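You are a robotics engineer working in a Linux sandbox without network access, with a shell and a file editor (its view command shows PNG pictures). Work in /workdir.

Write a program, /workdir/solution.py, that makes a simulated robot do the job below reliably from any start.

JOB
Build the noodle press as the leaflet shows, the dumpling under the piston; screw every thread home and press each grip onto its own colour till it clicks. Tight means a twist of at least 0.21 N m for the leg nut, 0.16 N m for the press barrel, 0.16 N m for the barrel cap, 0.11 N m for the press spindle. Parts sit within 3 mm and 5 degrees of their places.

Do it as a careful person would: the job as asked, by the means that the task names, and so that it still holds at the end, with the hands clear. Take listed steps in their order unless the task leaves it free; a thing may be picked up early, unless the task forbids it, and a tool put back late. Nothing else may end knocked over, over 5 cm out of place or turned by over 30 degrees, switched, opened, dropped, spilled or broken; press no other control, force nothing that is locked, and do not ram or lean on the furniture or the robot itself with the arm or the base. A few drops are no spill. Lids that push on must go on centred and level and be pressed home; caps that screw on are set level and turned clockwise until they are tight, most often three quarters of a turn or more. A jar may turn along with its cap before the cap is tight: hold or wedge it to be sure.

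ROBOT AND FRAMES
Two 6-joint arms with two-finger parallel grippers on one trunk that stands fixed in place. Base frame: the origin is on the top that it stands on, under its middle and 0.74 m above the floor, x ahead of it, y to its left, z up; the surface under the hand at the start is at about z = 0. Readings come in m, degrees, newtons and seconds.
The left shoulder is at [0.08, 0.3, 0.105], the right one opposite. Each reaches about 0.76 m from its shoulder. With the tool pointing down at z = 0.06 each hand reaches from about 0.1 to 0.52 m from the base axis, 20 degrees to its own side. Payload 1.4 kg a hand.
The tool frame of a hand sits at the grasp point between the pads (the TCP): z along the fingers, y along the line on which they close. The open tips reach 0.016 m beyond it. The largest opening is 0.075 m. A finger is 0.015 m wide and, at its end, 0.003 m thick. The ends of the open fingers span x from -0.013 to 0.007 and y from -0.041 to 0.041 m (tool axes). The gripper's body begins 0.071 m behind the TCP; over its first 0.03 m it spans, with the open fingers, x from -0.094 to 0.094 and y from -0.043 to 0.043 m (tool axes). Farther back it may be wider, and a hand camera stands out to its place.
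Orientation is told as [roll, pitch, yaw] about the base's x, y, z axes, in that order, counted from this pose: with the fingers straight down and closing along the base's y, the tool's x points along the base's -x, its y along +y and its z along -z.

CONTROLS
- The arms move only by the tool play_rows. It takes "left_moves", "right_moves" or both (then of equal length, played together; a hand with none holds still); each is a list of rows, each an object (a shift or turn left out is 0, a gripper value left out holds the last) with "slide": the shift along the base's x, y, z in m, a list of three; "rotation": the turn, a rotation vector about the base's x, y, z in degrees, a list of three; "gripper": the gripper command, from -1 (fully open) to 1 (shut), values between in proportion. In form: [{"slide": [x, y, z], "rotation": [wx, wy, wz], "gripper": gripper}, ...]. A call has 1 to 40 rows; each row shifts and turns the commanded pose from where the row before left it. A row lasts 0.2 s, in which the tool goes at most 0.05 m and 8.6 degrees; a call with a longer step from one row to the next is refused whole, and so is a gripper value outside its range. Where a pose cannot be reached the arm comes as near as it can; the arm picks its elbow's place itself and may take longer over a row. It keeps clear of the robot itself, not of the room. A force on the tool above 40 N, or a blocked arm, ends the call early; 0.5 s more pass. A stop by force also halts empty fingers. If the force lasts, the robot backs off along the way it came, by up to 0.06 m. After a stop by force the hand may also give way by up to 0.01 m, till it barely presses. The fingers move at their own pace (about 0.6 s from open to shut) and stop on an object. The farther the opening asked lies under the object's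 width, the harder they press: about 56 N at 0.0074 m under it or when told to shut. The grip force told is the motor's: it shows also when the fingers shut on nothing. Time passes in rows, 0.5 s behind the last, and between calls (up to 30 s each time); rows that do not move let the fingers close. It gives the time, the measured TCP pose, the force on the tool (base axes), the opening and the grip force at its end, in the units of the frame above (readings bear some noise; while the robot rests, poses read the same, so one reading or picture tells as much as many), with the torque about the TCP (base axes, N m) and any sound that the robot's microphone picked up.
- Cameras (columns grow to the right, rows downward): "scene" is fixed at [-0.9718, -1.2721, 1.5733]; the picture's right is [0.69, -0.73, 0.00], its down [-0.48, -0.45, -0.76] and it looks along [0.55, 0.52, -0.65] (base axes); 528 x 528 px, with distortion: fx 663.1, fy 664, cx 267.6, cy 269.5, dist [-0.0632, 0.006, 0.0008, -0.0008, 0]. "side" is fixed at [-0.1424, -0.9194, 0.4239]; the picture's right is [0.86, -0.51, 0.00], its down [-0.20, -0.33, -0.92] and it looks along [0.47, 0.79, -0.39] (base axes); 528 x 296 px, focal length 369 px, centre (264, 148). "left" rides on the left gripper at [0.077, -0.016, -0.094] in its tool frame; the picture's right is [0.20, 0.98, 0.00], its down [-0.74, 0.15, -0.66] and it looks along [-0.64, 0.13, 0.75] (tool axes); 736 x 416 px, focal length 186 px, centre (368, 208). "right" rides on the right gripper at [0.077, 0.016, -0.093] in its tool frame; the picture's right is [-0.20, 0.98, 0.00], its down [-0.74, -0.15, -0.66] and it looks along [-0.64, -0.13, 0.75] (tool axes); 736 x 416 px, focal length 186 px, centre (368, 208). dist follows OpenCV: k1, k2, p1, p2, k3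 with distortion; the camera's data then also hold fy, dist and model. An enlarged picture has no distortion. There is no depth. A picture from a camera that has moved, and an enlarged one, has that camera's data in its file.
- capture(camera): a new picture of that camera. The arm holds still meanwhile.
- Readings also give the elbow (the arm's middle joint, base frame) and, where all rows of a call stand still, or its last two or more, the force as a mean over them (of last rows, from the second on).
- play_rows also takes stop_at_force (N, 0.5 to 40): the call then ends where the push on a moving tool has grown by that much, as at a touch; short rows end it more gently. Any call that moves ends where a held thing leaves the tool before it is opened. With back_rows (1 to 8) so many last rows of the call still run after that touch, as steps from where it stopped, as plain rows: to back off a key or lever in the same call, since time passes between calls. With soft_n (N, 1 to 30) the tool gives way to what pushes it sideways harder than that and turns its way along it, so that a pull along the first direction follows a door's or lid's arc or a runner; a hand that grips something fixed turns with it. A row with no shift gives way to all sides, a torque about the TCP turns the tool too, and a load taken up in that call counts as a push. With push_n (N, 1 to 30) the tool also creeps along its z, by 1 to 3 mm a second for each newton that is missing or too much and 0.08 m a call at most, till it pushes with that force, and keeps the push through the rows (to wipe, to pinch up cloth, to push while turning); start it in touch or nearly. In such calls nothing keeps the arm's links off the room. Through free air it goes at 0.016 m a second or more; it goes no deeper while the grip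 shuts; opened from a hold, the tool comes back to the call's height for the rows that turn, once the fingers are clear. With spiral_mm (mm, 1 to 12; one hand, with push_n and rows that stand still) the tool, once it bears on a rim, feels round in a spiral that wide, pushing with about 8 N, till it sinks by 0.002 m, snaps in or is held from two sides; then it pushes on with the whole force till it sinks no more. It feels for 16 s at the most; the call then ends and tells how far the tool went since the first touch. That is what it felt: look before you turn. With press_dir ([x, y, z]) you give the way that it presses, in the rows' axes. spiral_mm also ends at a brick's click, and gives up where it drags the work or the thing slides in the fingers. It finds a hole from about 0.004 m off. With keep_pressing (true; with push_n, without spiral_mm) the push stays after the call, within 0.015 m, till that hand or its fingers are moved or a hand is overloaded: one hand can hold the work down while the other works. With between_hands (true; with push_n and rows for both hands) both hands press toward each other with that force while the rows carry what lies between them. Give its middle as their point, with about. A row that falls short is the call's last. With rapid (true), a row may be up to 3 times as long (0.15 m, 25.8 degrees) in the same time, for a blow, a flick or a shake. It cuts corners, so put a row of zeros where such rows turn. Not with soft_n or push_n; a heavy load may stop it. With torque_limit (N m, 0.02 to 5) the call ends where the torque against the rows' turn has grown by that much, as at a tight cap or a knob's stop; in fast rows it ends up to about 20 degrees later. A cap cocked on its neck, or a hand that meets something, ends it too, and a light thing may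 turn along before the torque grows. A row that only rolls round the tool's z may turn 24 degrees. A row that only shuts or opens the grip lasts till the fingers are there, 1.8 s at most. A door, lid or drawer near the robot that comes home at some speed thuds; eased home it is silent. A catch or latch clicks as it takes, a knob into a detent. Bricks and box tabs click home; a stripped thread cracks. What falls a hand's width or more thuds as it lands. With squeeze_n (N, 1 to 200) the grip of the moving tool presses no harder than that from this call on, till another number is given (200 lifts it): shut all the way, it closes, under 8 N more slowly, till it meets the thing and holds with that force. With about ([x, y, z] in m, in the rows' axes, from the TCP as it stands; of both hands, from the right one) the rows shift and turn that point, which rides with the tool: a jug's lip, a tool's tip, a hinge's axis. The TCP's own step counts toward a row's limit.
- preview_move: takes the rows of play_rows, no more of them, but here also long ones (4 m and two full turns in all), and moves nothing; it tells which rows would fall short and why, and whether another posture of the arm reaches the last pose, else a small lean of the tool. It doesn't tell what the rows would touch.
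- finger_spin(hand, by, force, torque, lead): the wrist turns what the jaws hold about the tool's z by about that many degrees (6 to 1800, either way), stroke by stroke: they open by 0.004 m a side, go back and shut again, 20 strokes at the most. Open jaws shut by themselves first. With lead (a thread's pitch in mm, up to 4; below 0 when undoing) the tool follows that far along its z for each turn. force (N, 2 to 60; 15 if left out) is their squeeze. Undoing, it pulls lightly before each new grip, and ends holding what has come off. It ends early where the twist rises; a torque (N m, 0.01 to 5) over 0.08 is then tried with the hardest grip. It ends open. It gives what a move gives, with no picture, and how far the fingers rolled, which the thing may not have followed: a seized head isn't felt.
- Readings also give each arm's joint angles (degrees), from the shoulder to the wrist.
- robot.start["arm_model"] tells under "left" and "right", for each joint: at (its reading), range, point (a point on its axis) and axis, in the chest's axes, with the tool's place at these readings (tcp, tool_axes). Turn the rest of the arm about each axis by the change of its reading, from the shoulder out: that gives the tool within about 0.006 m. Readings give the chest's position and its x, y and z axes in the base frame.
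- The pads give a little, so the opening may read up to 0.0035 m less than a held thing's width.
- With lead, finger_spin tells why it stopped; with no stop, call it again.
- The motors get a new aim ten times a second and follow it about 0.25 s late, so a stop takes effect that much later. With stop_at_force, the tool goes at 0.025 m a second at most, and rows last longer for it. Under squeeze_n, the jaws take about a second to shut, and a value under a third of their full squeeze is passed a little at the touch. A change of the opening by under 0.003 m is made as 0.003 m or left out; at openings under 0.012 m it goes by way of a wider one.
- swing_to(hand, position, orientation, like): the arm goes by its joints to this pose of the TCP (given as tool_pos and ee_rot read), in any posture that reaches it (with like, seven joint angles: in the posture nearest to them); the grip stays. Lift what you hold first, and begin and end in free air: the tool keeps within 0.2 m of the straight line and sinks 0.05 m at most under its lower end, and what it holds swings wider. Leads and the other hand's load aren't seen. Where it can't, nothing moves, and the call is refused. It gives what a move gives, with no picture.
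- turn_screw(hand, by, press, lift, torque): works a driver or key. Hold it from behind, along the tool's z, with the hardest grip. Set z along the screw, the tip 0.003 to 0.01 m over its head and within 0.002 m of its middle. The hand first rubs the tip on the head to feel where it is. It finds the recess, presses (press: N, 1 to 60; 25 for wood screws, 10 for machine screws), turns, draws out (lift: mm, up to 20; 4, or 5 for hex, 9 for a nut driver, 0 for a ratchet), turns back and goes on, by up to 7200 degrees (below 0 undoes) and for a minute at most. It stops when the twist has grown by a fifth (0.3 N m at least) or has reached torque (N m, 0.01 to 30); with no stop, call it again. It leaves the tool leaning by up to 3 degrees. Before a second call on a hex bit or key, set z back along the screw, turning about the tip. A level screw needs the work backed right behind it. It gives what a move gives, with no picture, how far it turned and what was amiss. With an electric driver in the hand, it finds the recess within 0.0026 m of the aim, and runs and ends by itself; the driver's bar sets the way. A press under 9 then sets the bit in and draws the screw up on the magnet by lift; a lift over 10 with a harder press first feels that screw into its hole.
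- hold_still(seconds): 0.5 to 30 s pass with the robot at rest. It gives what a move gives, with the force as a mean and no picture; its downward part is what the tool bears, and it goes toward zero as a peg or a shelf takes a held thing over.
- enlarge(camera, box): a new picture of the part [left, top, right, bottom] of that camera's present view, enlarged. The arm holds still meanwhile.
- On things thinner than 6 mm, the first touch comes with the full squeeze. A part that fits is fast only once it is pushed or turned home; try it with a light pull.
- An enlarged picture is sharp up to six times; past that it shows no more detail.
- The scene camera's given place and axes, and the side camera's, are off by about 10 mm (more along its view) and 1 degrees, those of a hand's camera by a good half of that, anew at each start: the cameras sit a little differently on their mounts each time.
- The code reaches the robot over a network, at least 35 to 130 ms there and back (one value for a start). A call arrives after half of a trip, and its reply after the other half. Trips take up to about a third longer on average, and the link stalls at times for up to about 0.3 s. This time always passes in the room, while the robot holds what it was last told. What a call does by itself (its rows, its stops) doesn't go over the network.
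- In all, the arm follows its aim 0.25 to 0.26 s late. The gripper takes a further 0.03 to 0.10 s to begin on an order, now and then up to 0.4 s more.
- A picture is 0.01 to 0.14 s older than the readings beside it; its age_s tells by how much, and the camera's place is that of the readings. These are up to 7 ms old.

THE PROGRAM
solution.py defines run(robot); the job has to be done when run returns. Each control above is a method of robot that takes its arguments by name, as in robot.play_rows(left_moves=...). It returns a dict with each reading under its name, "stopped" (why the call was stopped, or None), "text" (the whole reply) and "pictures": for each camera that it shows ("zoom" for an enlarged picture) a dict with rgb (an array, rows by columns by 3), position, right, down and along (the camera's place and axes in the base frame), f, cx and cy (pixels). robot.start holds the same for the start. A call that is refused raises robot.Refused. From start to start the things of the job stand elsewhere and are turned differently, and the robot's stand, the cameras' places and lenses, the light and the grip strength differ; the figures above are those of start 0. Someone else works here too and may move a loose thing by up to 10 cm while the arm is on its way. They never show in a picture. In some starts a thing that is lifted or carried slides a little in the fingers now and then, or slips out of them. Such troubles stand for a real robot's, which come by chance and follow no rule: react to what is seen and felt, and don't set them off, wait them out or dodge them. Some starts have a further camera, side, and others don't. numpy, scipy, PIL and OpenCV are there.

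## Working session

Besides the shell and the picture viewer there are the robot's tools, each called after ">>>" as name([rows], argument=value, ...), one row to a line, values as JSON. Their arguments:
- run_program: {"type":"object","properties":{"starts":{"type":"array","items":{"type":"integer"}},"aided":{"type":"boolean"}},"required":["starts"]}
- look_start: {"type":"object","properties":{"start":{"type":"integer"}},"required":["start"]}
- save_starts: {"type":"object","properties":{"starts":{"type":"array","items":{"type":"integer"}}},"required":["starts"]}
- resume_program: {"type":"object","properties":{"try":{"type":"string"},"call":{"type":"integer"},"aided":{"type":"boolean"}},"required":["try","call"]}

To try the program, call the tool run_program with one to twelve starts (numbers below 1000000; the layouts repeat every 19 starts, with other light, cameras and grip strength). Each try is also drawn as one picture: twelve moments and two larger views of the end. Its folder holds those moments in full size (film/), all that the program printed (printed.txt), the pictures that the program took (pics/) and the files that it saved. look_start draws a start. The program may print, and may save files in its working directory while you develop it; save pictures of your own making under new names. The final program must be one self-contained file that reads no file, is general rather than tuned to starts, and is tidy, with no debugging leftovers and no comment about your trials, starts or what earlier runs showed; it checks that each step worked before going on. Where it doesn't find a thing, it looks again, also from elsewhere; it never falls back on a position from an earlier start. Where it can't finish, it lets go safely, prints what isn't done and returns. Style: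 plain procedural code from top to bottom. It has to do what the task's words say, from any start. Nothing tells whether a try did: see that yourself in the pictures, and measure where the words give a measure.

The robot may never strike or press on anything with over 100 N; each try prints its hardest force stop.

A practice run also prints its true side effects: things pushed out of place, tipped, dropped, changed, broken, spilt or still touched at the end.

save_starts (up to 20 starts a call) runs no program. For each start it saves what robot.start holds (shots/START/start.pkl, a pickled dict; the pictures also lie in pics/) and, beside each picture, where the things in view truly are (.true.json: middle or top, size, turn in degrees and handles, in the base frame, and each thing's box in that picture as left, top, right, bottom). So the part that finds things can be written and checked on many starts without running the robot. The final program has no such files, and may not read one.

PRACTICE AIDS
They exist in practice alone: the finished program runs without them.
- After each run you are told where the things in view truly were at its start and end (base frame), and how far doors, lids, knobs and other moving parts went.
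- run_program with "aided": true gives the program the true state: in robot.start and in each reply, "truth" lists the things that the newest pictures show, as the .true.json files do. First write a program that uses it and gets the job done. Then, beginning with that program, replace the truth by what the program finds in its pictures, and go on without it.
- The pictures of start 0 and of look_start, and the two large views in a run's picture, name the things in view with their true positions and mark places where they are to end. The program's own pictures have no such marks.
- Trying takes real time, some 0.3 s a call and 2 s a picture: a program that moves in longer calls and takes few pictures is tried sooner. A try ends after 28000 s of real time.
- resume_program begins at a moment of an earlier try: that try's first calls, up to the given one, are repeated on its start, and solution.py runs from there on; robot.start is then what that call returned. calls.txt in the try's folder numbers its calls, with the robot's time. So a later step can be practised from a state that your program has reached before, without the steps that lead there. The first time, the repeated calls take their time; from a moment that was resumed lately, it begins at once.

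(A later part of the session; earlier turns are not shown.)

```bash
cd /workdir && cat src/p7_handling.py
```

```text
# ---------------------------------------------------------------- taking and setting down

OPENING = 14 * MM
SEEN = 0.45
BULK = hand_balls(0.02)[::2]
GRASPS = {  # pads' place (x, y) and heights on the part, width, directions, side tilt, dislike
    "dish": [((0, 50), (19,), 2, (0,), -33, 0)],
    "leg": [((0, 0), (52, 60), 14, (0,), 0, 0)],
    "plate": [((0, 0), (18.5, 21), 62, range(0, 120, 15), 0, 0), ((0, 52), (9, 11), 26, (90, 270), 0, 1)],
    "nut": [((0, 0), (10.5, 12), 27, (0,), 0, 0)],
    "die": [((0, 0), (15, 17), 54, (0,), 0, 0)],
    "barrel": [((0, 0), (36, 48, 62), 55, (0,), 0, 0)],
    "dumpling": [((0, 0), (31,), 42, (0,), 0, 0)],
    "piston": [((0, 0), (25, 27), 16, (0,), 0, 0)],
    "cap": [((0, 0), (22, 24), 31, (0,), 0, 0), ((0, 0), (10,), 62, (0,), 0, 0.3)],
    "spindle": [((0, 0), (56,), 16, (0, 180), 0, 0)],
}
GIRTHS = {  # the heights and widths at which a part that is tipped over can be held from any side
    "leg": ((52, 14), (62, 14), (34, 14), (12, 14), (86, 8)), "nut": ((9, 27),), "die": ((7.5, 54),),
    "barrel": ((48, 55), (64, 55), (32, 55)), "dumpling": ((18, 42),), "piston": ((5, 48), (22, 16)),
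    "cap": ((6.5, 62), (20, 31)), "spindle": ((28, 12), (14, 12), (42, 12)),
    "red grip": ((17, 20.6), (10, 20.6)), "green grip": ((17, 20.6), (10, 20.6))}
LENGTHS = {"nut": 14, "red grip": 28, "green grip": 28}


def grasps_of(entries):
    """The tool's poses in the part's frame, the widths between the pads, and how little each is liked."""
    tools, widths, dislikes = [], [], []
    tilts = np.arange(-30, 70, 7.5)
    for place, heights, width, yaws, side_tilt, dislike in entries:
        for rank, height in enumerate(heights):
            for yaw in yaws:
                tools.append(pose(np.array([*place, height]) * MM) @ spin(2, yaw * DEG) @ spin(0, side_tilt * DEG)
                             @ spin(1, -tilts * DEG) @ DOWNWARD @ pose(-PAD))
                widths.append(np.full(len(tilts), width * MM))
                dislikes.append(dislike + 0.3 * rank + np.abs(tilts) / 60)
    return np.concatenate(tools), np.concatenate(widths), np.concatenate(dislikes)


def grasps_all_round(name):
    """The same for a part that is tipped over."""
    tools, widths, dislikes = [], [], []
    tilts = np.arange(-180, 180, 7.5)
    for shy in (0, 2.5, 5):
        hand = raised(shy * MM) @ DOWNWARD @ pose(-PAD)
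        for rank, (height, width) in enumerate(GIRTHS[kind_of(name)]):
            for yaw in (90, 270) if name == "spindle" else (0,):
                tools.append(raised(height * MM) @ spin(2, yaw * DEG) @ spin(1, -tilts * DEG) @ hand)
                widths.append(np.full(len(tilts), width * MM))
                dislikes.append(0.2 * rank + shy / 8 + np.abs(tilts - 60) / 120)
        if kind_of(name) in LENGTHS:
            tools.append(raised(LENGTHS[kind_of(name)] / 2 * MM) @ spin(0, np.array([90, -90]) * DEG) @ hand)
            widths.append(np.full(2, LENGTHS[kind_of(name)] * MM))
            dislikes.append(np.full(2, 0.6 + shy / 8))
    return np.concatenate(tools), np.concatenate(widths), np.concatenate(dislikes)


def likenesses(name):
    """The turns that leave a part as it was."""
    turns = spin(2, np.arange(0, 360, 360 / (SHAPES[kind_of(name)]["repeats"] or 24)) * DEG)
    return np.concatenate([turns, turns @ raised(36 * MM) @ DOWNWARD]) if name == "dumpling" else turns


def strain(side, tools):
    """How awkward tool poses are for an arm; infinite where it can't take them."""
    joints = joints_for(side, tools)
    room, reach = joint_room(joints), length(tools[..., :2, 3] - ROOT[side][:2])
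    cost = np.exp(-np.maximum(room, 0) / (8 * DEG)) + 0.25 * joints[..., 5] ** 2 + 0.8 * joints[..., 4] ** 2
    lowest = (tools[..., 2, :3] @ BULK[:, :3].T + tools[..., 2, 3:] - BULK[:, 3]).min(axis=-1)
    return np.where((room > 1.5 * DEG) & (lowest > -3 * MM), cost + (np.maximum(reach - 0.35, 0) / 0.12) ** 2, np.inf)


def drawn_back(tools, distance):
    return tools @ raised(-distance)


def back_off_distance(name, grasp):
    """How far the open hand has to go back along its fingers to be clear of the part."""
    return np.clip(0.028 - apply(inverse(grasp), parts[name]["corners"])[:, 2].min(), 0.035, 0.07)


def path_cost(side, tools):
    """The strain of the worst of the poses along the first axis."""
    return strain(side, tools).max(axis=0)


def open_gap(width):
    return min(width + OPENING, WIDEST)


def release_gap(name, width):
    """The barrel leaves the fingers little room to open."""
    return min(width + (4.5 if name in ("dumpling", "piston") else 11) * MM, WIDEST)


def lift_of(name):
    return 0.04 if belief["parent"][name] else 0.025


def pick_poses(name, tools):
    return np.array([tools, drawn_back(tools, 0.025), drawn_back(tools, 0.05), raised(lift_of(name)) @ tools])


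def place_poses(tools, frames, rise, sweep):
    """The tool where it sets a part down, as it then draws back or turns the part, and where it came from."""
    after = [frames @ spin(2, -share * sweep) @ inverse(frames) @ tools if sweep else drawn_back(tools, 0.04 * share)
             for share in (0.5, 1)]
    return np.array([tools, *after, raised(rise) @ tools])


def crowding(side, paths, gap, skip=()):
    """What each path (the poses along the first axis) costs for lack of room; infinite where the arm would touch."""
    room = clearance(side, joints_for(side, paths), gap, skip=skip)
    return np.where(room.min(axis=0) > 0.7 * MM, np.exp(-room.min(axis=0) / (1.5 * MM)) + np.exp(-room[-1] / (8 * MM)), np.inf)


def plan_move(name, goals, rise, sweep=0.0, sides=SIDES):
    """The cheapest arm and grasp, as a tool pose in the part's frame, that takes the part to one of the goals."""
    upright = lean(where(name) @ likenesses(name)).min() < 25 * DEG and lean(goals).min() < 25 * DEG
    all_round = kind_of(name) in GIRTHS and not (upright and kind_of(name) in GRASPS)
    grasps, widths, dislikes = grasps_all_round(name) if all_round else grasps_of(GRASPS[kind_of(name)])
    dislikes += rig["unrest"] * chance.random(len(dislikes))
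    turned_grasps = likenesses(name)[None] @ grasps[:, None]
    picks = pick_poses(name, where(name) @ turned_grasps)
    places = place_poses(goals[None] @ grasps[:, None], goals[None], rise, sweep)
    best = {"cost": np.inf}
    for side in sides:
        pick_costs, place_costs = 0.5 * path_cost(side, picks), path_cost(side, places)
        pick_costs += rig["unrest"] * (chance.random(pick_costs.shape[1]) + chance.random())
        bounds = pick_costs.min(axis=1) + place_costs.min(axis=1) + dislikes
        for number in np.argsort(bounds):
            if not bounds[number] < best["cost"] - 0.3:
                break
            gap, ways = open_gap(widths[number]), np.argsort(place_costs[number])[:12]
            pick_costs[number] += crowding(side, picks[:3, number], gap)
            if pick_costs[number].min() == np.inf:
                continue
            cramped = crowding(side, places[:, number, ways], release_gap(name, widths[number]), [name])
            place_cost = (place_costs[number, ways] + cramped).min()
            costs = pick_costs[number] + place_cost + dislikes[number]
            for way in np.argsort(costs):
                if costs[way] < best["cost"] and permitted(side, picks[2::-1, number, way], gap + 4 * MM):
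                    best = {"side": side, "grasp": turned_grasps[number, way], "width": widths[number],
                            "cost": costs[way], "placing": place_cost + dislikes[number]}
    return best if best["cost"] < np.inf else None


def settle(side, tool, near=0.5 * MM):
    """Brings the tool to a true pose close by, making up for the joints' friction."""
    for _ in range(3):
        miss = twist_of(inverse(where(side)) @ tool)
        if length(miss[:3]) < near and length(miss[3:]) < near / 0.08:
            return
        play(side, joints_for(side, tool), 0.5)


def inspect(side, *names, around=None):
    """Fits the named parts, and others that show, in a close-up; tells how well the named ones matched."""
    picture = close_up(side, np.vstack([corners_of(name) for name in names]) if around is None else around, 1.5)
    matches = track_all(picture, dict.fromkeys(names)) if picture else {}
    return [matches.get(name) or 0.0 for name in names]


def look_from_elsewhere(side, name):
    """Takes the camera to a fresh view of the part, and tells how well it matches there."""
    park(OTHER[side])
    points = apply(where(name), np.vstack(parts[name]["edges"])[::3, :3])
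    steep = (68, 90) if belief["parent"][name] == "barrel" and name != "cap" else (25, 85)
    further = max(rig["floor"] - middle_of(name)[2], 0)
    choices = np.vstack([viewpoints(side, middle_of(name), (0.11 + further, 0.22 + further), steep) for _ in range(2)])
    if not len(choices):
        return 0.0
    choices = choices[np.argsort(length(choices - arms[side]["joints"]))[:50]]
    eyes = (true_chain(side, choices)[:, 6] @ belief["value"][side + " camera"])[:, :3, 3]
    shown = np.array([np.mean(~hidden_by_parts(eye, points)) for eye in eyes])
    for index in np.argsort(-shown / (1 + 0.15 * length(choices - arms[side]["joints"])))[:3]:
        if travel(side, choices[index]):
            return inspect(side, belief["parent"][name] or name, name, around=corners_of(name))[1]
    return 0.0


def confirm(side, name):
    """Makes sure that a part which the hand has let go of shows where it is believed to be."""
    if inspect(side, belief["parent"][name] or name, name, around=corners_of(name))[1] > SEEN:
        return
    withdraw(side)
    for slack in (1, 3):
        doubt(name, slack * spread(1, 1, 1.5, 2))
        if look_from_elsewhere(side, name) > SEEN:
            return
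    lose(name)
    raise Trouble("it is not where it was put")


def wrong_way_round(side, name):
    """Whether a close-up shows that the part lies the other way round; the belief then follows."""
    picture = close_up(side, corners_of(name), 1.9) if name != "dumpling" else None
    if picture is None:
        return False
    scores = []
    for _ in range(2):
        result = fit_loosely(name, picture, spread(2.5, 2.5, 2, 2)) or {"match": 0, "extent": 0}
        edges = result["extent"] * max(result["match"] - 0.35, 0)
        scores.append(pin_colours(picture, where(name)) if name == "spindle" else edges)
        turn_round(name)
    if scores[1] < (scores[0] + 0.35 if name == "spindle" else 1.07 * scores[0] + 1):
        return False
    turn_round(name)
    loosen(name, spread(2.5, 2.5, 2, 2))
    track(name, picture)
    return True


def grip_part(side, name, plan):
    """Shuts the hand on the part; the dumpling is squashed only so far that it keeps no dent."""
    soft = name == "dumpling"
    set_gap(side, plan["width"] - 5.5 * MM if soft else 0, squeeze_n=200)
    if arms[side]["grip"] < 1 if soft else abs(arms[side]["gap"] - plan["width"] + 1.5 * MM) > 4 * MM:
        doubt(name, spread(3, 1, 1, 3))
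        raise Trouble("the fingers did not close on it")
    doubt(name, np.array([0.5 * MM, 2 * MM, 0.5 * MM, 1.5 * DEG, 1 * DEG, 2 * DEG]), plan["grasp"] @ pose(PAD))
    rig["taken from"][name] = belief["parent"][name], belief["value"][name]
    attach(name, side)
    arms[side]["held width"] = plan["width"]


def note_squared(side, name, grasp):
    """Takes in that the pads have centred the part between them, and have squared it up if its sides are flat."""
    flat = (0.25 if kind_of(name) == "leg" else 1.5) * DEG
    if name not in ("dish", "dumpling"):
        constrain(name, side, inverse(grasp), np.array([0.1, 0.3 * MM, 0.1, flat, 1, flat]), grasp @ pose(PAD))


def check_held(side, name, match):
    """Makes sure that the part shows in the hand, if need be where it has slid or swung to."""
    for _ in range(2):
        if match > SEEN - 0.1:
            return
        loosen(name, np.array([8 * MM, 1 * MM, 8 * MM, 2 * DEG, 25 * DEG, 2 * DEG]))
        match = inspect(side, name)[0]
    if match < SEEN and arms[side]["grip"] < 1:
        lose(name)
    if match < SEEN:
        raise Trouble("it does not show in the hand")


def approach(name, plan):
    """Brings the open hand before the part and makes sure that the part is still there."""
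    side, grasp = plan["side"], plan["grasp"]
    back = back_off_distance(name, grasp)
    park(OTHER[side])
    set_gap(side, open_gap(plan["width"]), squeeze_n=200)
    while back > 0.02 and strain(side, drawn_back(where(name) @ grasp, back)) == np.inf:
        back -= 0.005
    if not travel(side, joints_for(side, drawn_back(where(name) @ grasp, back))):
        raise Trouble("the way to it is blocked")
    look_round(side, LOOSE_PARTS)
    if name in parts and inspect(side, name)[0] < 0.4:
        lose(name)
    if name not in parts or length(miss_of(side, drawn_back(where(name) @ grasp, back))[:3]) > 0.02:
        raise Trouble("it is no longer where it was")
    if (name in rig["last seen"] or "grip" in name) and wrong_way_round(side, name):
        raise Trouble("it lies the other way round")
    if not permitted(side, pick_poses(name, where(name) @ grasp)[2::-1], open_gap(plan["width"])):
        raise Trouble("the hand would come too near the robot's body")
    settle(side, drawn_back(where(name) @ grasp, back), 1.5 * MM)


def take(name, plan):
    """Picks the part up as planned."""
    side, grasp, lift = plan["side"], plan["grasp"], lift_of(name)
    approach(name, plan)
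    if slide_to(side, drawn_back(where(name) @ grasp, 0.008), 0.4):
        raise Trouble("the hand met something")
    inspect(side, name)
    slide_to(side, where(name) @ grasp, 0.3)
    settle(side, where(name) @ grasp, 0.8 * MM)
    grip_part(side, name, plan)
    inspect(side, name)
    lifted = raised(lift) @ where(side)
    slide_to(side, lifted if permitted(side, lifted[None], arms[side]["gap"]) else drawn_back(where(side), 0.045), 0.3)
    doubt(name, spread(0.3, 0.3, 0.7, 0.7))
    note_squared(side, name, grasp)
    check_held(side, name, inspect(side, name)[0])


def reachable_goals(side, name, goals, rise, sweep=0.0):
    """The numbers of the goals to which the held part can be taken, the handiest first."""
    places = place_poses(tool_for(name, goals), goals, rise, sweep)
    costs = path_cost(side, places) + rig["unrest"] * chance.random(len(goals))
    ways = np.argsort(costs)[:24]
    room = clearance(side, joints_for(side, places[:, ways]), arms[side]["gap"] + 0.006).min(axis=0)
    costs = np.where(room > -1.5 * MM, costs[ways] + np.exp(-room.clip(-0.01) / (1.5 * MM)), np.inf)
    return ways[np.argsort(costs)[:np.isfinite(costs).sum()]]


def hover(side, name, goals, rise, sweep=0.0):
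    """Carries the held part to that height over the best of the goals and tells which."""
    for way in reachable_goals(side, name, goals, rise, sweep)[:3]:
        if travel(side, joints_for(side, raised(rise) @ tool_for(name, goals[way]))):
            doubt(name, spread(0.2, 0.2, 0.5, 0.5))
            return way
    raise Trouble("its place can't be reached with this grasp")


def tool_for(name, frame):
    """The tool's pose that puts the held part at this one."""
    return frame @ inverse(belief["value"][name])


def miss_of(name, frame):
    """What the part lacks of being at this pose, along and about the pose's axes."""
    return twist_of(inverse(frame) @ where(name))


def let_go(side, name, holder):
    """Opens the hand; the part stays with the holder, or on the table."""
    attach(name, holder)
    set_gap(side, release_gap(name, arms[side]["held width"]), squeeze_n=200)


def draw_back(side, back=0.04):
    """Takes the hand back along its fingers, and on till it has room."""
    while back > 0.005 and strain(side, drawn_back(where(side), back)) == np.inf:
        back -= 0.005
    slide_to(side, drawn_back(where(side), back), 0.5)
    get_clear(side)


def lower(side, name, frame):
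    """Lowers the held part till it is at that pose or sits on something."""
    for _ in range(12):
        above = (where(name) - frame)[2, 3]
        step = min(above + 1.2 * MM, 4.5 * MM)
        slide_to(side, raised(-step) @ where(side), 0.1)
        if above < 3.3 * MM or above - (where(name) - frame)[2, 3] < 0.3 * step:
            return


def withdraw(side):
    """Takes a hand away from whatever it is near."""
    if held_by(side):
        for _ in range(4):
            if room_at(side, arms[side]["joints"][None])[0] < 4 * MM:
                slide_to(side, raised(0.015) @ where(side), 0.3)
        get_clear(side)
    elif room_at(side, arms[side]["joints"][None])[0] < 0.7 * TRAVEL_ROOM or arms[side]["grip"] > 2:
        set_gap(side, min(arms[side]["gap"] + 0.012, WIDEST), squeeze_n=200)
        draw_back(side)


def free_places(name, sides):
    """Bare places on the table for the part, those that are handiest for these arms first."""
    cells = np.stack(np.meshgrid(np.arange(0.06, 0.44, 0.02), np.arange(-0.6, 0.6, 0.02), 0), axis=-1).reshape(-1, 3)
    room = np.min([distance_to(model, apply(inverse(where(other)), cells + 0.005 * UP))
                   for other, model in parts.items() if other != name], axis=0)
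    room = np.minimum(room, length(cells - where("base")[:3, 3]) - 0.125) - parts[name]["radius"]
    on_mat = (length(cells[:, None] - rig["mat"]) < parts[name]["radius"] + 0.012).sum(axis=1) > 2
    reaches = np.array([length((cells - ROOT[side])[:, :2]) for side in sides])
    costs = np.square(np.maximum(reaches - 0.26, 0.2 - reaches).clip(0) / 0.12).sum(axis=0) + 2 * np.exp(-room / 0.025)
    costs += chance.uniform(0, 0.3, len(cells))
    usable = np.flatnonzero((room > 0.015) & ~on_mat)
    return cells[usable[np.argsort(costs[usable])]]


def come_to_rest(name, frame):
    """The pose in which a part comes to lie that is let go on the table at this one."""
    frame = min(frame @ likenesses(name), key=lambda one: round(lean(one), 3))
    tip = min(np.array(TIPS[kind_of(name)]) * DEG, key=lambda one: abs(one - lean(frame)))
    hinge = np.cross(UP, frame[:3, 2])
    rocked = turn(hinge / (length(hinge) + 1e-9) * (tip - lean(frame))) @ frame[:3, :3]
    return pose(apply(frame, parts[name]["middle"]) * [1, 1, 0]) @ on_table(name, pose(axes=rocked))


def set_down(side, name, frames):
    """Sets the held part down on the table at the best of these poses."""
    frame = frames[hover(side, name, frames, 0.02)]
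    inspect(side, name)
    slide_to(side, tool_for(name, raised(5 * MM) @ frame), 0.3)
    lower(side, name, frame)
    let_go(side, name, None)
    draw_back(side)
    believe(name, come_to_rest(name, where(name)), FIXED)
    loosen(name, spread(2.5, 0.3, 0.3, 3))
    confirm(side, name)
```

```bash
cd /workdir && cat src/p3_belief.py src/p4_sight.py
```

```text
# ---------------------------------------------------------------- what is believed

SLOTS = 36
DRIFT = np.array([0.45 * MM] * 3 + [0.1 * DEG] * 3)
FIXED = np.full(6, 1e-6)
belief = {"value": {}, "parent": {}, "slot": {}, "cover": np.zeros((6 * SLOTS, 6 * SLOTS))}
parts = {}
arms = {side: {} for side in SIDES}


def spread(sideways, upward, tilt, yaw):
    """Standard deviations of a pose along and about its own axes, given in mm and degrees."""
    return np.array([sideways * MM, sideways * MM, upward * MM, tilt * DEG, tilt * DEG, yaw * DEG])


def slot(name):
    first = 6 * belief["slot"].setdefault(name, len(belief["slot"]))
    return slice(first, first + 6)


def believe(name, value, deviations, parent=None):
    """Sets a pose, or six numbers, afresh."""
    belief["value"][name], belief["parent"][name] = value, parent
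    cover, own = belief["cover"], slot(name)
    cover[own, :] = cover[:, own] = 0
    cover[own, own] = np.diag(np.square(deviations))


def doubt(name, deviations, at=np.eye(4)):
    """Allows for a part having moved by about so much along and about the axes of a frame that is given in its own."""
    belief["cover"][slot(name), slot(name)] += adjoint(at) @ np.diag(np.square(deviations)) @ adjoint(at).T


def loosen(name, deviations):
    """The same along the axes of what holds the part: in a hand it swings about the pads, on the table about its middle."""
    holder, frame = belief["parent"][name], inverse(belief["value"][name])
    doubt(name, deviations, frame @ pose(PAD) if holder in SIDES else pose(parts[name]["middle"] * (holder is None), frame[:3, :3]))


def turn_round(name):
    """Swaps the two ends of a part, or of the spindle's bar."""
    span = 70.4 * MM if kind_of(name) == "leg" else 2 * parts[name]["middle"][2]
    flip = spin(2, np.pi) if name == "spindle" else raised(span) @ DOWNWARD
    change = np.eye(6 * SLOTS)
    change[slot(name), slot(name)] = adjoint(inverse(flip))
    belief["value"][name], belief["cover"] = belief["value"][name] @ flip, change @ belief["cover"] @ change.T


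def doubt_arm(side):
    """Forgets an arm's calibration, but for its joints' offsets as a first guess."""
    unknown = {
        "root": (pose(ROOT[side]), spread(8, 6, 0.6, 1)),
        "offsets": (belief["value"].get(side + " offsets", np.zeros(6)) * [0, 0, 0, 1, 1, 0], np.array([1, 1, 1.5, 3, 3, 3]) * DEG),
        "sag": (np.array([0, 0.05, 0.05, 0.4, 0.4, 0]) * DEG, np.array([0, 0.06, 0.08, 0.3, 0.3, 0.3]) * DEG),
        "play": (np.zeros(6), np.array([0.05, 0.1, 0.1, 0.1, 0.1, 0.1]) * DEG),
        "drift": (np.eye(4), DRIFT),
        "camera": (camera_mount(side), spread(4, 4, 0.5, 0.5)),
    }
    for key, (value, deviations) in unknown.items():
        believe(f"{side} {key}", value, deviations, side if key == "camera" else None)


def note_joints(side, joints):
    """The part of the arm's error that no model explains is renewed as the arm moves."""
    arm, own = arms[side], slot(side + " drift")
    step = joints - arm.get("joints", joints)
    kept = np.exp(-length(step) / 0.7)
    belief["value"][side + " drift"] = nudge(kept * twist_of(belief["value"][side + " drift"]))
    belief["cover"][own, :] *= kept
    belief["cover"][:, own] *= kept
    doubt(side + " drift", DRIFT * np.sqrt(1 - kept**2))
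    arm["joints"], arm["slack"] = joints, np.clip(arm.get("slack", 0) + step / (0.15 * DEG), -1, 1)


def error_terms(side, joints):
    torques = gravity_torques(joints)
    loaded = np.where([0, 1, 1, 1, 1, 0], np.tanh(torques / 0.05), arms[side]["slack"])
    return {"offsets": np.ones(6), "sag": torques, "play": loaded}


def joint_errors(side, joints):
    return sum(belief["value"][f"{side} {key}"] * term for key, term in error_terms(side, joints).items())


def true_chain(side, joints):
    """Where the links and the tool truly are when the joints read so."""
    frames = belief["value"][side + " root"] @ chain(joints + joint_errors(side, joints))
    frames[..., 6, :, :] = frames[..., 6, :, :] @ belief["value"][side + " drift"]
    return frames


def joints_for(side, tool):
    """The joint readings at which the tool is truly at these poses."""
    value = belief["value"]
    joints = solve_chain(inverse(value[side + " root"]) @ tool @ inverse(value[side + " drift"]))
    outward = joints[..., :1] * np.sign(ROOT[side][1])
    return np.where(outward < 140 * DEG, joints - joint_errors(side, joints - joint_errors(side, joints)), np.nan)


def where(name):
    """The pose of a part, a camera or (by its side) a tool in the world, whose z is 0 on the table."""
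    if name is None:
        return np.eye(4)
    if name in SIDES:
        return true_chain(name, arms[name]["joints"])[6]
    return where(belief["parent"][name]) @ belief["value"][name]


def sensitivity(name):
    """How that pose moves in the world with each number of the belief."""
    result = np.zeros((6, 6 * SLOTS))
    if name in SIDES:
        joints = arms[name]["joints"]
        frames = true_chain(name, joints)
        axes = np.array([adjoint(frame)[:, 3 + axis] for frame, axis in zip(frames, JOINT_AXIS)]).T
        for key, term in error_terms(name, joints).items():
            result[:, slot(f"{name} {key}")] = axes * term
        result[:, slot(name + " root")] = adjoint(belief["value"][name + " root"])
        result[:, slot(name + " drift")] = adjoint(frames[6])
    elif name is not None:
        result = sensitivity(belief["parent"][name])
        result[:, slot(name)] = adjoint(where(name))
    return result


def relative_sensitivity(name, reference):
    return adjoint(inverse(where(name))) @ (sensitivity(name) - sensitivity(reference))


def deviations_of(name, reference=None):
    rows = relative_sensitivity(name, reference)
    return np.sqrt(np.abs(np.diag(rows @ belief["cover"] @ rows.T)))


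def absorb(rows, root, found, left_over):
    """Takes in that a pose, whose spread was root @ root.T, is at root @ found with a spread left over."""
    gain = np.linalg.solve(root, rows @ belief["cover"]).T
    belief["cover"] -= gain @ (np.eye(len(found)) - left_over) @ gain.T
    change = gain @ found
    for name, value in belief["value"].items():
        belief["value"][name] = value + change[slot(name)] if value.ndim == 1 else value @ nudge(change[slot(name)])


def constrain(name, reference, wanted, deviations, at=np.eye(4)):
    """Takes in that a part has this pose in the reference's frame, give or take deviations at a frame of the part."""
    rows = adjoint(inverse(at)) @ relative_sensitivity(name, reference)
    root = np.linalg.cholesky(rows @ belief["cover"] @ rows.T + np.diag(np.square(deviations)))
    miss = twist_of(inverse(where(name) @ at) @ where(reference) @ wanted @ at)
    absorb(rows, root, np.linalg.solve(root, miss), np.zeros((6, 6)))


def attach(name, parent):
    """From now on the part moves with this parent."""
    change = np.eye(6 * SLOTS)
    change[slot(name)] = relative_sensitivity(name, parent)
    belief["value"][name], belief["parent"][name] = inverse(where(parent)) @ where(name), parent
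    belief["cover"] = change @ belief["cover"] @ change.T


def kind_of(name):
    return name.rstrip(" 123")


def add_part(name, frame, deviations, parent=None):
    parts[name] = SHAPES[kind_of(name)]
    believe(name, frame, deviations, parent)


def middle_of(name):
    return apply(where(name), parts[name]["middle"])


def arm_balls(side, joints, gap, links=(0, 1, 2, 3)):
    frames = true_chain(side, joints)
    balls = [moved_balls(frames[..., 6, :, :], hand_balls(gap))]
    return np.concatenate(balls + [moved_balls(frames[..., link, :, :], ARM_BALLS[link]) for link in links], axis=-2)


# ---------------------------------------------------------------- fitting parts to pictures

EDGE_WAYS = 8


def hues(rgb):
    """For each pixel: how much redder than green, greener than blue and how bright it is."""
    red, green, blue = np.moveaxis(np.log(cv2.GaussianBlur(rgb, (0, 0), 0.8).astype(np.float32) + 6), -1, 0)
    return np.dstack([red - green, green - blue, (red + green + blue) / 3])


def colour_masks(rgb, table):
    warm, yellow, bright = np.moveaxis(hues(rgb) - table, -1, 0)
    red, green = (warm > 0.35) & (yellow < 0.08), warm < -0.3
    brown = (warm > 0.3) & (yellow < 1.3 * warm) & ~red
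    brass = (yellow > 0.4) & ~brown & ~green
    strong = red | green | brown | brass
    dark = (bright < -0.7) & (yellow < 0) & ~strong
    return {"red": red, "green": green, "brown": brown, "brass": brass, "dark": dark, "warm": red | brown | brass,
            "pale": ((yellow < -0.08) | dark | (bright > 0.3)) & ~strong, "shiny": red | brown | brass | (bright < -1.2)}


def edge_maps(edges, angle):
    """For each direction, the distance from every pixel to an edge that runs so."""
    running_so = [edges & (np.cos(2 * (angle - way)) > 0.7) for way in np.arange(EDGE_WAYS) * np.pi / EDGE_WAYS]
    return np.minimum([cv2.distanceTransform((~one).astype(np.uint8), cv2.DIST_L2, 3) for one in running_so], 99)


def prepare(side, shot):
    """A picture with its colours and edges."""
    image = cv2.GaussianBlur(np.log(shot["rgb"].astype(np.float32) + 25), (0, 0), 0.8)
    dx, dy = (cv2.Sobel(image, cv2.CV_32F, *order, scale=1 / 8) for order in ((1, 0), (0, 1)))
    xx, xy, yy = ((a * b).mean(axis=2) for a, b in ((dx, dx), (dx, dy), (dy, dy)))
    strength, angle = np.sqrt(xx + yy), 0.5 * np.arctan2(2 * xy, xx - yy)
    faint = max(0.012, 2.5 * np.median(strength))
    gradient = [(1000 * strength * f(angle)).astype(np.int16) for f in (np.cos, np.sin)]
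    edges = cv2.Canny(*gradient, 1000 * faint, 1500 * faint, L2gradient=True) > 0
    return {"side": side, "rgb": shot["rgb"], "image": image, "faint": faint, "edges": edges, "angle": angle,
            "distances": edge_maps(edges, angle), "masks": colour_masks(shot["rgb"], arms[side]["table"]),
            "f": shot["f"], "centre": np.array([shot["cx"], shot["cy"]]) - 0.5, "size": np.array(image.shape[1::-1])}


def pixels_of(picture, seen):
    """Where points given in the camera's frame show."""
    return picture["f"] * seen[..., :2] / np.maximum(seen[..., 2:], 1e-3) + picture["centre"]


def inside(picture, pixels, border=3):
    return ((pixels > border) & (pixels < picture["size"] - 1 - border)).all(axis=-1)


def hidden_by_robot(side, eye, points):
    hidden = np.zeros(len(points), bool)
    for arm in SIDES:
        balls = arm_balls(arm, arms[arm]["joints"], arms[arm]["gap"])[2 * len(FINGER_BALLS):]
        hidden |= behind_balls(balls[length(balls[:, :3] - eye) > balls[:, 3] + 0.03], eye, points)
        for mirror in (1, -1):
            into = pose([0, -arms[arm]["gap"] / 2, 0]) @ np.diag([1, mirror, 1, 1]) @ inverse(where(arm))
            start = apply(into, eye)
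            hidden |= behind_solid(FINGER, start, apply(into, points) - start, 0.995, 1.0 * MM)
    return hidden


def hidden_by_parts(eye, points, skip=()):
    hidden = np.zeros(len(points), bool)
    for name, model in parts.items():
        frame = where(name)
        ball = np.r_[apply(frame, model["middle"]), model["radius"]]
        behind = behind_balls(ball[None], eye, eye + 9 * (points - eye)) & ~hidden
        if name not in skip and behind.any():
            hidden[behind] = behind_part(model, apply(inverse(frame), eye), apply(inverse(frame), points[behind]))
    return hidden


def soft_edges(samples, pixels):
    """Of the dumpling's edges only its outline and its flat ends show."""
    sides = ConvexHull(pixels).equations
    outermost = (pixels @ sides[:, :2].T + sides[:, 2]).max(axis=1) > -0.005 * np.ptp(pixels, axis=0).max()
    return outermost | (np.abs(samples[:, 2] - 18 * MM) > 17.9 * MM)


def squashed(name, samples):
    """The dumpling's edge samples as the fingers flatten it, if they hold it."""
    if belief["parent"][name] not in SIDES:
        return samples
    closing = belief["value"][name][1, :3]
    lost = 1 - min((arms[belief["parent"][name]]["gap"] + MM) / 0.042, 1)
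    return samples - lost * np.outer((samples[:, :3] - parts[name]["middle"]) @ closing, np.r_[closing, 0, 0, 0])


def visible_edges(name, picture):
    frame, camera = where(name), where(picture["side"] + " camera")
    samples, numbers = outline(parts[name], apply(inverse(frame), camera[:3, 3]))
    points = apply(frame, samples[:, :3])
    pixels = pixels_of(picture, apply(inverse(camera), points))
    shown = inside(picture, pixels)
    if name == "dumpling" and shown.any():
        shown &= soft_edges(samples, pixels)
        samples = squashed(name, samples)
    if shown.any():
        shown[shown] = ~(hidden_by_robot(picture["side"], camera[:3, 3], apply(frame, samples[shown, :3]))
                         | hidden_by_parts(camera[:3, 3], points[shown]))
    return samples[shown], np.unique(numbers[shown], return_inverse=True)[1]


def project_edges(picture, frame, samples):
    """The samples' pixels, normals, spacing, pixels a metre, and how they move along the normals with the pose."""
    seen, steps = apply(frame, samples[:, :3]), samples[:, 3:] @ frame[:3, :3].T
    slants, scale = seen[:, :2] / seen[:, 2:], picture["f"] / seen[:, 2]
    steps = (steps[:, :2] - slants * steps[:, 2:]) * scale[:, None]
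    spacing = length(steps) + 1e-9
    normals = np.c_[-steps[:, 1], steps[:, 0]] / spacing[:, None]
    pushes = (np.c_[normals, -(normals * slants).sum(axis=1)] * scale[:, None]) @ frame[:3, :3]
    return pixels_of(picture, seen), normals, spacing, scale, np.c_[pushes, np.cross(samples[:, :3], pushes)]


def spots_of(picture, pixels):
    spots = np.clip(np.round(pixels).astype(int), 0, picture["size"] - 1)
    return spots[..., 1], spots[..., 0]


def colour_distances(picture, colour):
    """How far each pixel lies off that colour; pale things mirror the room, so any colour may be theirs."""
    if colour == "pale":
        return np.zeros(picture["size"][::-1], np.float32)
    mask = picture["masks"][{"green": "green", "dark": "pale", "brass": "shiny"}.get(colour, "warm")]
    return np.clip(cv2.distanceTransform((~mask).astype(np.uint8), cv2.DIST_L2, 3) - 2, 0, 99)


def edge_distances(picture, pixels, normals, off_colour):
    ways = np.round(np.arctan2(normals[:, 1], normals[:, 0]) * EDGE_WAYS / np.pi).astype(int) % EDGE_WAYS
    spots = spots_of(picture, pixels)
    return np.where(inside(picture, pixels, 0), picture["distances"][(ways, *spots)] + off_colour[spots], 99)


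def nearest_edges(picture, pixels, normals, width):
    """The offset along each normal to the likeliest edge, and that edge's strength."""
    offsets = np.arange(-int(2.5 * width) - 3, int(2.5 * width) + 4)
    profiles = 0
    for aside in (-1.2, 0, 1.2):
        spots = (pixels + aside * normals[:, ::-1] * [1, -1])[:, None] + offsets[:, None] * normals[:, None]
        profiles = profiles + cv2.remap(picture["image"], spots.astype(np.float32), None, cv2.INTER_LINEAR,
                                        borderMode=cv2.BORDER_REPLICATE) / 3
    slopes = np.sqrt((((profiles[:, 2:] - profiles[:, :-2]) / 2) ** 2).mean(axis=2))
    before, peak, after = slopes[:, :-2], slopes[:, 1:-1], slopes[:, 2:]
    real = (peak >= before) & (peak > after) & (peak > 0.7 * picture["faint"])
    scores = real * np.minimum(peak, 0.08) ** 0.7 * np.exp(-0.5 * (offsets[2:-2] / width) ** 2)
    best = np.arange(len(pixels)), scores.argmax(axis=1)
    shift = 0.5 * (before - after)[best] / np.minimum((before - 2 * peak + after)[best], -1e-9)
    return offsets[2:-2][best[1]] + np.clip(shift, -0.5, 0.5), (peak * real)[best]


def search_edges(picture, frame, samples, root, off_colour):
    """The pose, as a multiple of its spread, that lays most samples on edges."""
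    samples = samples[::1 + len(samples) // 160]
    _, normals, spacing, scale, moves = project_edges(picture, frame, samples)
    weights = np.minimum(spacing, 6) / np.minimum(spacing, 6).sum()
    finest = max(1.0, 0.15 * MM * scale.mean())
    best, width = np.zeros(6), 1.5 * np.eye(6)
    for _ in range(12):
        reach = np.sqrt(weights @ length(moves @ root @ width) ** 2)
        if reach < finest:
            break
        tries = best + np.vstack([np.zeros(6), chance.normal(size=(500, 6))]) @ width.T
        pixels = pixels_of(picture, apply(frame @ nudge(tries @ root.T), samples[:, :3]))
        near = max(finest, reach / 6)
        scores = 1 / (1 + (edge_distances(picture, pixels, normals, off_colour) / near) ** 2) @ weights
        scores -= 0.5 * (off_colour[spots_of(picture, pixels)] > near) @ weights + 0.004 * length(tries) ** 2
        elite = tries[np.argsort(-scores)[:20]]
        best = elite[0]
        width = np.linalg.cholesky(0.7 * np.cov(elite.T) + 0.08 * width @ width.T)
    return best


def fit(name, picture):
    """Fits a part's edges to the picture within its present doubt; None where too little of it shows."""
    camera = picture["side"] + " camera"
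    samples, numbers = visible_edges(name, picture)
    if len(samples) < 20:
        return None
    frame, rows = inverse(where(camera)) @ where(name), relative_sensitivity(name, camera)
    if np.minimum(project_edges(picture, frame, samples)[2], 6).sum() < 50:
        return None
    blur = (0.4 if name == "dumpling" else 0.05) * MM + 0.1 * length(frame[:3, 3]) / picture["f"]
    floor = np.repeat([blur, blur / parts[name]["radius"]], 3)
    depth = np.r_[inverse(frame)[:3, 3] - parts[name]["middle"], 0, 0, 0] * 0.25 * MM / parts[name]["girth"]
    root = np.linalg.cholesky(rows @ belief["cover"] @ rows.T + np.diag(floor**2) + np.outer(depth, depth))
    off_colour = colour_distances(picture, parts[name]["colour"])
    found = np.r_[search_edges(picture, frame, samples, root, off_colour), np.zeros(numbers.max() + 1)]
    for width in (3.0, 2.2, 1.7, 1.3, 1.3):
        pixels, normals, spacing, scale, moves = project_edges(picture, frame @ nudge(root @ found[:6]), samples)
        near = max(1.0, 0.17 * MM * scale.mean())
        offsets, strengths = nearest_edges(picture, pixels, normals, width * near)
        strengths *= off_colour[spots_of(picture, pixels + offsets[:, None] * normals)] < near
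        biases = np.eye(numbers.max() + 1)[numbers] * (0.15 * MM * scale + 0.1)[:, None]
        misses = offsets - biases @ found[6:]
        shown = np.minimum(spacing, 6) * inside(picture, pixels)
        weights = shown / 6 * np.minimum(strengths / 0.05, 1) / (1 + (misses / (0.5 * width * near)) ** 2) ** 2
        design = np.c_[moves @ root, biases]
        weighted = design.T * weights / (0.6 * near) ** 2
        cover = np.linalg.inv(weighted @ design + np.eye(len(found)))
        found = cover @ weighted @ (misses + design @ found)
    match = shown @ ((strengths > picture["faint"]) & (np.abs(offsets) < 1.2 * near)) / (shown.sum() + 1e-9)
    return {"match": match, "surprise": length(found[:6]), "extent": shown.sum(), "change": root @ found[:6],
            "update": (rows, root, found[:6], cover[:6, :6])}


def best_fit(name, picture, tries=3):
    return max(filter(None, (fit(name, picture) for _ in range(tries))), key=lambda result: result["match"], default=None)


def fit_loosely(name, picture, deviations, turns=(np.eye(4),) * 3):
    """A fit that allows for the part having shifted or turned on what holds it; "start" tells the belief that it needs."""
    value, cover, results = belief["value"][name], belief["cover"], []
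    for turned_so in turns:
        belief["value"][name], belief["cover"] = turned_so @ value, cover.copy()
        loosen(name, deviations)
        result = fit(name, picture)
        results += [result | {"start": (belief["value"][name], belief["cover"])}] if result else []
    belief["value"][name], belief["cover"] = value, cover
    return max(results, key=lambda result: result["match"], default=None)


def shifts_of(name):
    """How a part may have moved unseen on what holds it, each with the match under which that is suspected."""
    holder, angles = belief["parent"][name], np.linspace(-36, 36, 6) * DEG
    shifts = [(0.6, spread(2, 2, 2, 2) if holder else spread(3, 0.3, 0.3, 1.5))]
    if holder in SIDES:
        slid = np.array([4 * MM, 0.5 * MM, 4 * MM, 1 * DEG, 6 * DEG, 1 * DEG])
        shifts.append((0.8, slid, pose(PAD) @ spin(1, angles) @ pose(-PAD)))
    if holder == "cap":
        shifts.append((0.5, spread(0.5, 0.5, 0.5, 6), spin(2, 1.3 * angles)))
    return shifts


def track(name, picture):
    """Corrects the belief by one part in one picture and tells how well it matched; None if it doesn't show."""
    unsure = deviations_of(name, picture["side"] + " camera")[:3].max() > 2 * MM
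    result = best_fit(name, picture, 4 if unsure else 1)
    if result is None:
        return None
    for suspect, *shift in shifts_of(name):
        if (result["match"] < suspect or result["surprise"] > 4.5) and result["extent"] > 150:
            loose = fit_loosely(name, picture, *shift)
            needed = result["match"] + (0.12 if result["surprise"] < 4.5 else -0.03)
            if loose and loose["match"] > max(needed, 0.5) and loose["extent"] > 0.7 * result["extent"]:
                result, (belief["value"][name], belief["cover"]) = loose, loose["start"]
    if result["match"] > (0.4 if result["extent"] > 200 else 0.6) and result["surprise"] < 5.5:
        absorb(*result["update"])
    if name == "base":
        rig["base astray"] = result["match"] < 0.2 and result["extent"] > 300
    return result["match"]


def track_all(picture, first=()):
    """Tracks the named parts, then the others from the largest in the picture down."""
    eye = where(picture["side"] + " camera")[:3, 3]
    others = [name for name in parts if parts[name]["edges"] and name not in first]
    others.sort(key=lambda name: (name in ("leaflet", "rack"), length(middle_of(name) - eye) / parts[name]["radius"]))
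    return {name: track(name, picture) for name in [*first, *others]}
```

```bash
cd /workdir && cat dev/traced.py dev/full.py dev/exp_grip.py dev/tr.sh; cat dev/harness.py
```

```text
from harness import *
import builtins
def near_truth(name):
    if name not in parts: return []
    return [(t[0][:2],t[1],t[2],t[3][0]) for t in truth_of(kind_of(name).split()[0] if 'grip' in name else kind_of(name)) if length(t[0]-middle_of(name))<.035][:1]
def wrap(fn,before=None,after=None):
    f=getattr(eng,fn)
    def g(*a,**k):
        x=before(*a,**k) if before else None
        r=f(*a,**k)
        if after: after(r,x,*a,**k)
        return r
    setattr(eng,fn,g)
def now(): return '[%d t%.0f]'%(H['n'],H['last']['t'])
def F(side): r=H['last']; return 'F%s T%.2f g%.1f'%(np.round(r[side+'_wrist_force']).astype(int),r[side+'_ft_torque'][2],r[side+'_finger_gap']/MM)
def rel(name,holder,seat): return mmdeg(miss_of(name,where(holder)@seat)).round(1)[:5] if name in parts else None
wrap('take',lambda name,plan: print(now(),'take',name,plan['side'],'cost %.2f placing %.2f tilt %.0f'%(plan['cost'],plan['placing'],lean(plan['grasp']@DOWNWARD)/DEG),where(name)[:3,3].round(3)))
wrap('set_down',lambda side,name,frames: print(now(),'set down',name))
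wrap('look_at_fit',lambda side,name,holder,seat: rel(name,holder,seat),lambda r,x,side,name,holder,seat: print('  ',now(),'fit',x,rel(name,holder,seat),F(side),near_truth(name)))
wrap('enter',None,lambda r,x,side,name,holder,seat: print('  ',now(),'entered' if r else 'NOT ENTERED',rel(name,holder,seat),F(side)))
wrap('wind',None,lambda r,x,side,name,angle,pace,*a,**o: print('  ',now(),'wind %.0f/%.0f tilt %.0f z%.1f'%(r[0]/DEG,angle/DEG,lean(where(side)@DOWNWARD)/DEG,where(name)[2,3]/MM),F(side),near_truth(name)))
wrap('height_in_thread',None,lambda r,x,side,name,holder,seat: print('  ',now(),'height %.1f'%(r/MM)))
wrap('find',lambda name,*a: print(now(),'find',name),lambda r,x,name,*a: print(now(),'found',name,where(name)[:3,3].round(3),'lean %.0f'%(lean(where(name))/DEG),near_truth(name)))
def _done(r,x,name,holder,height):
    print(now(),'DONE' if r else 'FAILED',name,near_truth(name)); checkpoint(name)
wrap('install',None,_done)
def do(*names):
    for step in STEPS:
        if step[0] in names: assert eng.install(*step)
wrap('lower',None,lambda r,x,side,name,frame: print('  ',now(),'lowered',mmdeg(miss_of(name,frame)).round(1)[:5],F(side),near_truth(name)))
def _stock(r,x):
    compare(H['truth']) if H['truth'] else None; checkpoint('stock')
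wrap('take_stock',None,_stock)
_fl=eng.fit_loosely
def _loose(name,picture,dev,*a):
    r=_fl(name,picture,dev,*a)
    if r and abs(dev[0]-.0025)<1e-6: print('  ',now(),'way round',name,'%.2f'%r['match'])
    return r
eng.fit_loosely=_loose
_tk=eng.track
def _track(name,picture):
    v=belief['value'][name]; r=_tk(name,picture)
    if belief['parent'][name] in SIDES:
        d=twist_of(inverse(v)@belief['value'][name])
        if length(d[3:5])>5*DEG or length(d[:3])>4*MM: print('  ',now(),'SLID',name,'%.2f'%r,mmdeg(d).round(1))
    return r
eng.track=_track
def whole(robot):
    H['last']=robot.start; H['truth']=robot.start.get('truth',[]); H['show']=1
    eng.run(robot)

wrap('look_from_elsewhere',None,lambda r,x,side,name: print('  ',now(),'looked from elsewhere',name,'%.2f'%r,near_truth(name)))

_lr=eng.likely_rests
def _likely(name,picture,spots):
    g=_lr(name,picture,spots)
    st=state(); st['belief']=belief|{'cover':belief['cover'].astype(np.float32)}; st['comb']=(name,spots,H['truth'])
    pickle.dump((st,{'rgb':cv2.imencode('.jpg',picture['rgb'],[cv2.IMWRITE_JPEG_QUALITY,97])[1],'f':picture['f'],'cx':picture['centre'][0]+.5,'cy':picture['centre'][1]+.5},picture['side']),open('c%04d.pkl'%H['n'],'wb'))
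    if g[0][0]>.45: print('  ',now(),'comb',['%.2f'%a for a,b in g],g[0][1][:3,3].round(3))
    return g
eng.likely_rests=_likely
def all_truth(name): return [(t[0][:2],t[2],t[3][0]) for t in truth_of(kind_of(name).split()[0] if 'grip' in name else kind_of(name))]
wrap('comb',lambda name,*a: print('  ',now(),'combing; truth',all_truth(name)))
def stress(names,seed=0,sigma=.05):
    rng=np.random.default_rng(seed); left=set(names); _hover=eng.hover
    def hover(side,name,goals,rise,sweep=0.):
        if name in left and rise!=.02:
            left.discard(name); way=reachable_goals(side,name,goals,rise,sweep)[0]
            for _ in range(20):
                if travel(side,joints_for(side,pose([*rng.normal(size=2)*sigma,rise+rng.uniform(.0,.03)])@tool_for(name,goals[way]))): break
            print(now(),'DROP',name,'at',where(name)[:3,3].round(3),'base',where('base')[:2,3].round(3))
            lose(name); set_gap(side,arms[side]['gap']+.01); raise Trouble('dropped')
        return _hover(side,name,goals,rise,sweep)
    eng.hover=hover

def yaws(): return [t['yaw'] for w in ('press spindle','barrel cap','press barrel','press base') for t in H['truth'] if t['name']==w]
wrap('tighten',lambda side,name,*a: print('  ',now(),'tighten',name,yaws()),lambda r,x,side,name,*a: print('  ',now(),'tightened',r,'twist %.2f'%twist_on(side,name),F(side),yaws()))
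wrap('plan_pinch',None,lambda r,x,name: print('  ',now(),'pinch',name,r[0],yaws(),near_truth(name)))
wrap('wind',None,lambda r,x,side,name,angle,*a,**o: print('  ',now(),'nip %.1f twist %.2f'%(r[0]/DEG,twist_on(side,name)),F(side),yaws()) if name=='spindle' and abs(angle)<4*DEG else 0)
import sys; sys.path.insert(0,'/workdir/dev')
from traced import *
import contextlib
def run(robot):
    with open('trace.txt','w',buffering=1) as f, contextlib.redirect_stdout(f):
        guard(whole)(robot)
    L=open('trace.txt').read().split('\n')
    keep=[l[:130] for l in L if l and not l.startswith((' ','==','[')) or 'FAILED' in l or 'SLID' in l]
    print('\n'.join(keep[-25:]))
import sys; sys.path.insert(0,'/workdir/dev')
from traced import *
import contextlib
def work(robot):
    eng.ATTEMPTS=4
    whole(robot)
    if 'red grip' in rig['done'] and 'green grip' in rig['done']:
        _t=eng.tighten
        def loosen_it(side,name,*a):
            set_gap(side,0,squeeze_n=200); eng.wind(side,name,-18*DEG,.3); print('LOOSENED',yaws(),F(side))
        eng.tighten=loosen_it; eng.press_home('red grip'); eng.tighten=_t
        eng.press_home('green grip'); print('AFTER',yaws()); eng.press_home('red grip'); print('AFTER',yaws()); leave()
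def run(robot):
    with open('trace.txt','w',buffering=1) as f, contextlib.redirect_stdout(f): guard(work)(robot)
#!/bin/bash
# compact trace: tr.sh RUN [width]
grep -v "wind\|height\|^==\|entered\|stopped in row.*torque\| fit \|lowered" /workdir/runs/$1*/trace.txt | cut -c1-${2:-150}
echo fits: $(awk '/ take /{if(n)printf "%s:%d ",nm,n; n=0; nm=$4$5} / fit /{n++} END{printf "%s:%d\n",nm,n}' /workdir/runs/$1*/trace.txt)
grep "^==" /workdir/runs/$1*/trace.txt | tail -1
import sys, time, pickle, traceback, os
from dbg import *
import eng
H={'n':0,'log':[],'truth':{},'t0':time.time(),'verbose':False,'last':None}
_order=eng.order
def order(control,**kw):
    t=time.time()
    H['n']+=1
    try: r=_order(control,**kw)
    except Trouble: print('   [%d] TROUBLE in order'%H['n']); raise
    H['wait']=H.get('wait',0)+time.time()-t
    if r.get('truth'): H['truth']=r['truth']
    d={k:v for k,v in r.items() if k not in('pictures',)}
    d['pictures']={c:{a:b for a,b in p.items() if a!='rgb'} for c,p in r.get('pictures',{}).items()}
    H['log'].append((H['n'],control,kw,d))
    if 'left_tool_pos' in r: H['last']=r
    extra=[l for l in r.get('text','').split('\n') if l and not l.startswith(('left_','right_','chest','t:','left joints','right joints','truth','stops so far','hardest press'))] if control not in('capture','enlarge','preview_move') else []
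    if extra: print('   [%d] %s'%(H['n'],' | '.join(extra)[:200]))
    return r
eng.order=order
def state(): return dict(belief=belief,parts=list(parts),arms=arms,rig={k:v for k,v in rig.items() if k!='robot'},n=H['n'])
def checkpoint(label):
    pickle.dump(state(),open('ck_%d.pkl'%H['n'],'wb'))
    print('== [%d] %s  sim %.0f real %.0f (waiting %.0f)'%(H['n'],label,H['last']['t'] if H['last'] else 0,time.time()-H['t0'],H.get('wait',0)))
def restore(run,n,robot=None):
    import glob
    s=pickle.load(open(glob.glob(f'/workdir/runs/{run}*/ck_{n}.pkl')[0],'rb'))
    belief.update(s['belief']); parts.clear(); parts.update({k:SHAPES[kind_of(k)] for k in s['parts']})
    for k in SIDES: arms[k].clear(); arms[k].update(s['arms'][k])
    rig.update(s['rig']); rig['robot']=robot; H['n']=s['n']
    rig.setdefault('last seen',{}); rig.setdefault('taken from',{}); rig.setdefault('base astray',False); rig.setdefault('unrest',0); rig.setdefault('done',[]); rig.setdefault('mat',np.zeros((0,3)))
    if robot is not None and 'told' not in arms['left']: note_reading(robot.start); [start_afresh(s) for s in SIDES]
    if robot is not None: note_reading(robot.start); H['last']=robot.start; H['truth']=robot.start.get('truth',[])
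    if 'mount 1' not in parts:
        add_part("pole", pose(-ROOT["left"]), FIXED, "left root")
        for number, side in enumerate(SIDES, 1): add_part(f"mount {number}", raised(-ROOT[side][2]), FIXED, side + " root")
def dump(): pickle.dump(H['log'],open('log.pkl','wb'))
def gauge(tr):
    """world <- truth transform from matched parts"""
    A=[];B=[]
    for n in('base','dish','plate','barrel','cap','spindle','die','piston'):
        if n in parts and n in tr: A.append(tr[n][:2,3]); B.append(where(n)[:2,3])
    A=np.array(A);B=np.array(B)
    k=length(A-B-(A-B)[0])<.04; A=A[k];B=B[k]
    a=A-A.mean(0);b=B-B.mean(0); ang=np.arctan2((a[:,0]*b[:,1]-a[:,1]*b[:,0]).sum(),(a*b).sum()+1e-9)
    return pose([*B.mean(0),0])@spin(2,ang)@pose([*-A.mean(0),0])
def compare(truth):
    tr=truth_poses(truth); G=gauge(tr); print('  gauge',mmdeg(twist_of(G))[[0,1,5]],end=' '); errs=[]
    for n,T in tr.items():
        c=[m for m in parts if kind_of(m)==kind_of(n)]; T=G@T
        if not c: continue
        ax=SHAPES[kind_of(n)]['middle']*[0,0,1]; mid=apply(T,ax); m=min(c,key=lambda m:length(apply(where(m),ax)-mid)); d=(apply(where(m),ax)-mid)/MM
        if length(d)>4: print('OFF',n,d.round(0),end='; ')
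        else: errs.append(length(d))
    print('median %.1f'%np.median(errs),'missing:',[n for n in LOOSE_PARTS+('leaflet','spindle') if n not in parts])
def guard(work):
    def run(robot):
        try: work(robot)
        except Exception: traceback.print_exc(file=sys.stdout)
        finally: checkpoint('end'); dump()
    return run
def save(pic,name,**kw): cv2.imwrite(name+'.png',overlay(pic,**kw)[:,:,::-1])
PICS=[]
_track_all=eng.track_all
def track_all(picture,first=()):
    r=_track_all(picture,first)
    if H.get('show'):
        open('matches.txt','a').write('[%d] '%H['n']+' '.join('%s %.2f'%(k,v) for k,v in r.items() if v is not None)+'\n')
        st=state(); st['belief']=belief|{'cover':belief['cover'].astype(np.float32)}
        pickle.dump((st,{'rgb':cv2.imencode('.jpg',picture['rgb'],[cv2.IMWRITE_JPEG_QUALITY,97])[1],'f':picture['f'],'cx':picture['centre'][0]+.5,'cy':picture['centre'][1]+.5},picture['side']),open('s%04d.pkl'%H['n'],'wb'))
    return r
eng.track_all=track_all
def tell(label,side,name=None,frame=None):
    r=H['last']
    print('[%d] t%.0f %s'%(H['n'],r['t'],label),'F',np.round(r.get(side+'_mean force',r[side+'_wrist_force']),1),'T',np.round(r[side+'_ft_torque'],2),'gap %.1f/%.0fN'%(r[side+'_finger_gap']/MM,r[side+'_finger_force']),'' if name is None else mmdeg(miss_of(name,frame)).round(1))
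def truth_of(word):
    return [(t['centre'],t['yaw'],t['tilt'],t['foot_top_z']) for t in H['truth'] if word in t['name']]

def snapshot(path):
    s,shot,side=pickle.load(open(path,'rb'))
    if shot['rgb'].ndim<3: shot['rgb']=cv2.imdecode(shot['rgb'],1); s['belief']['cover']=s['belief']['cover'].astype(float)+1e-11*np.eye(len(s['belief']['cover']))
    belief.update(s['belief']); parts.clear(); parts.update({k:SHAPES[kind_of(k)] for k in s['parts']})
    for k in SIDES: arms[k].clear(); arms[k].update(s['arms'][k])
    rig.update(s['rig']); return prepare(side,shot)
```

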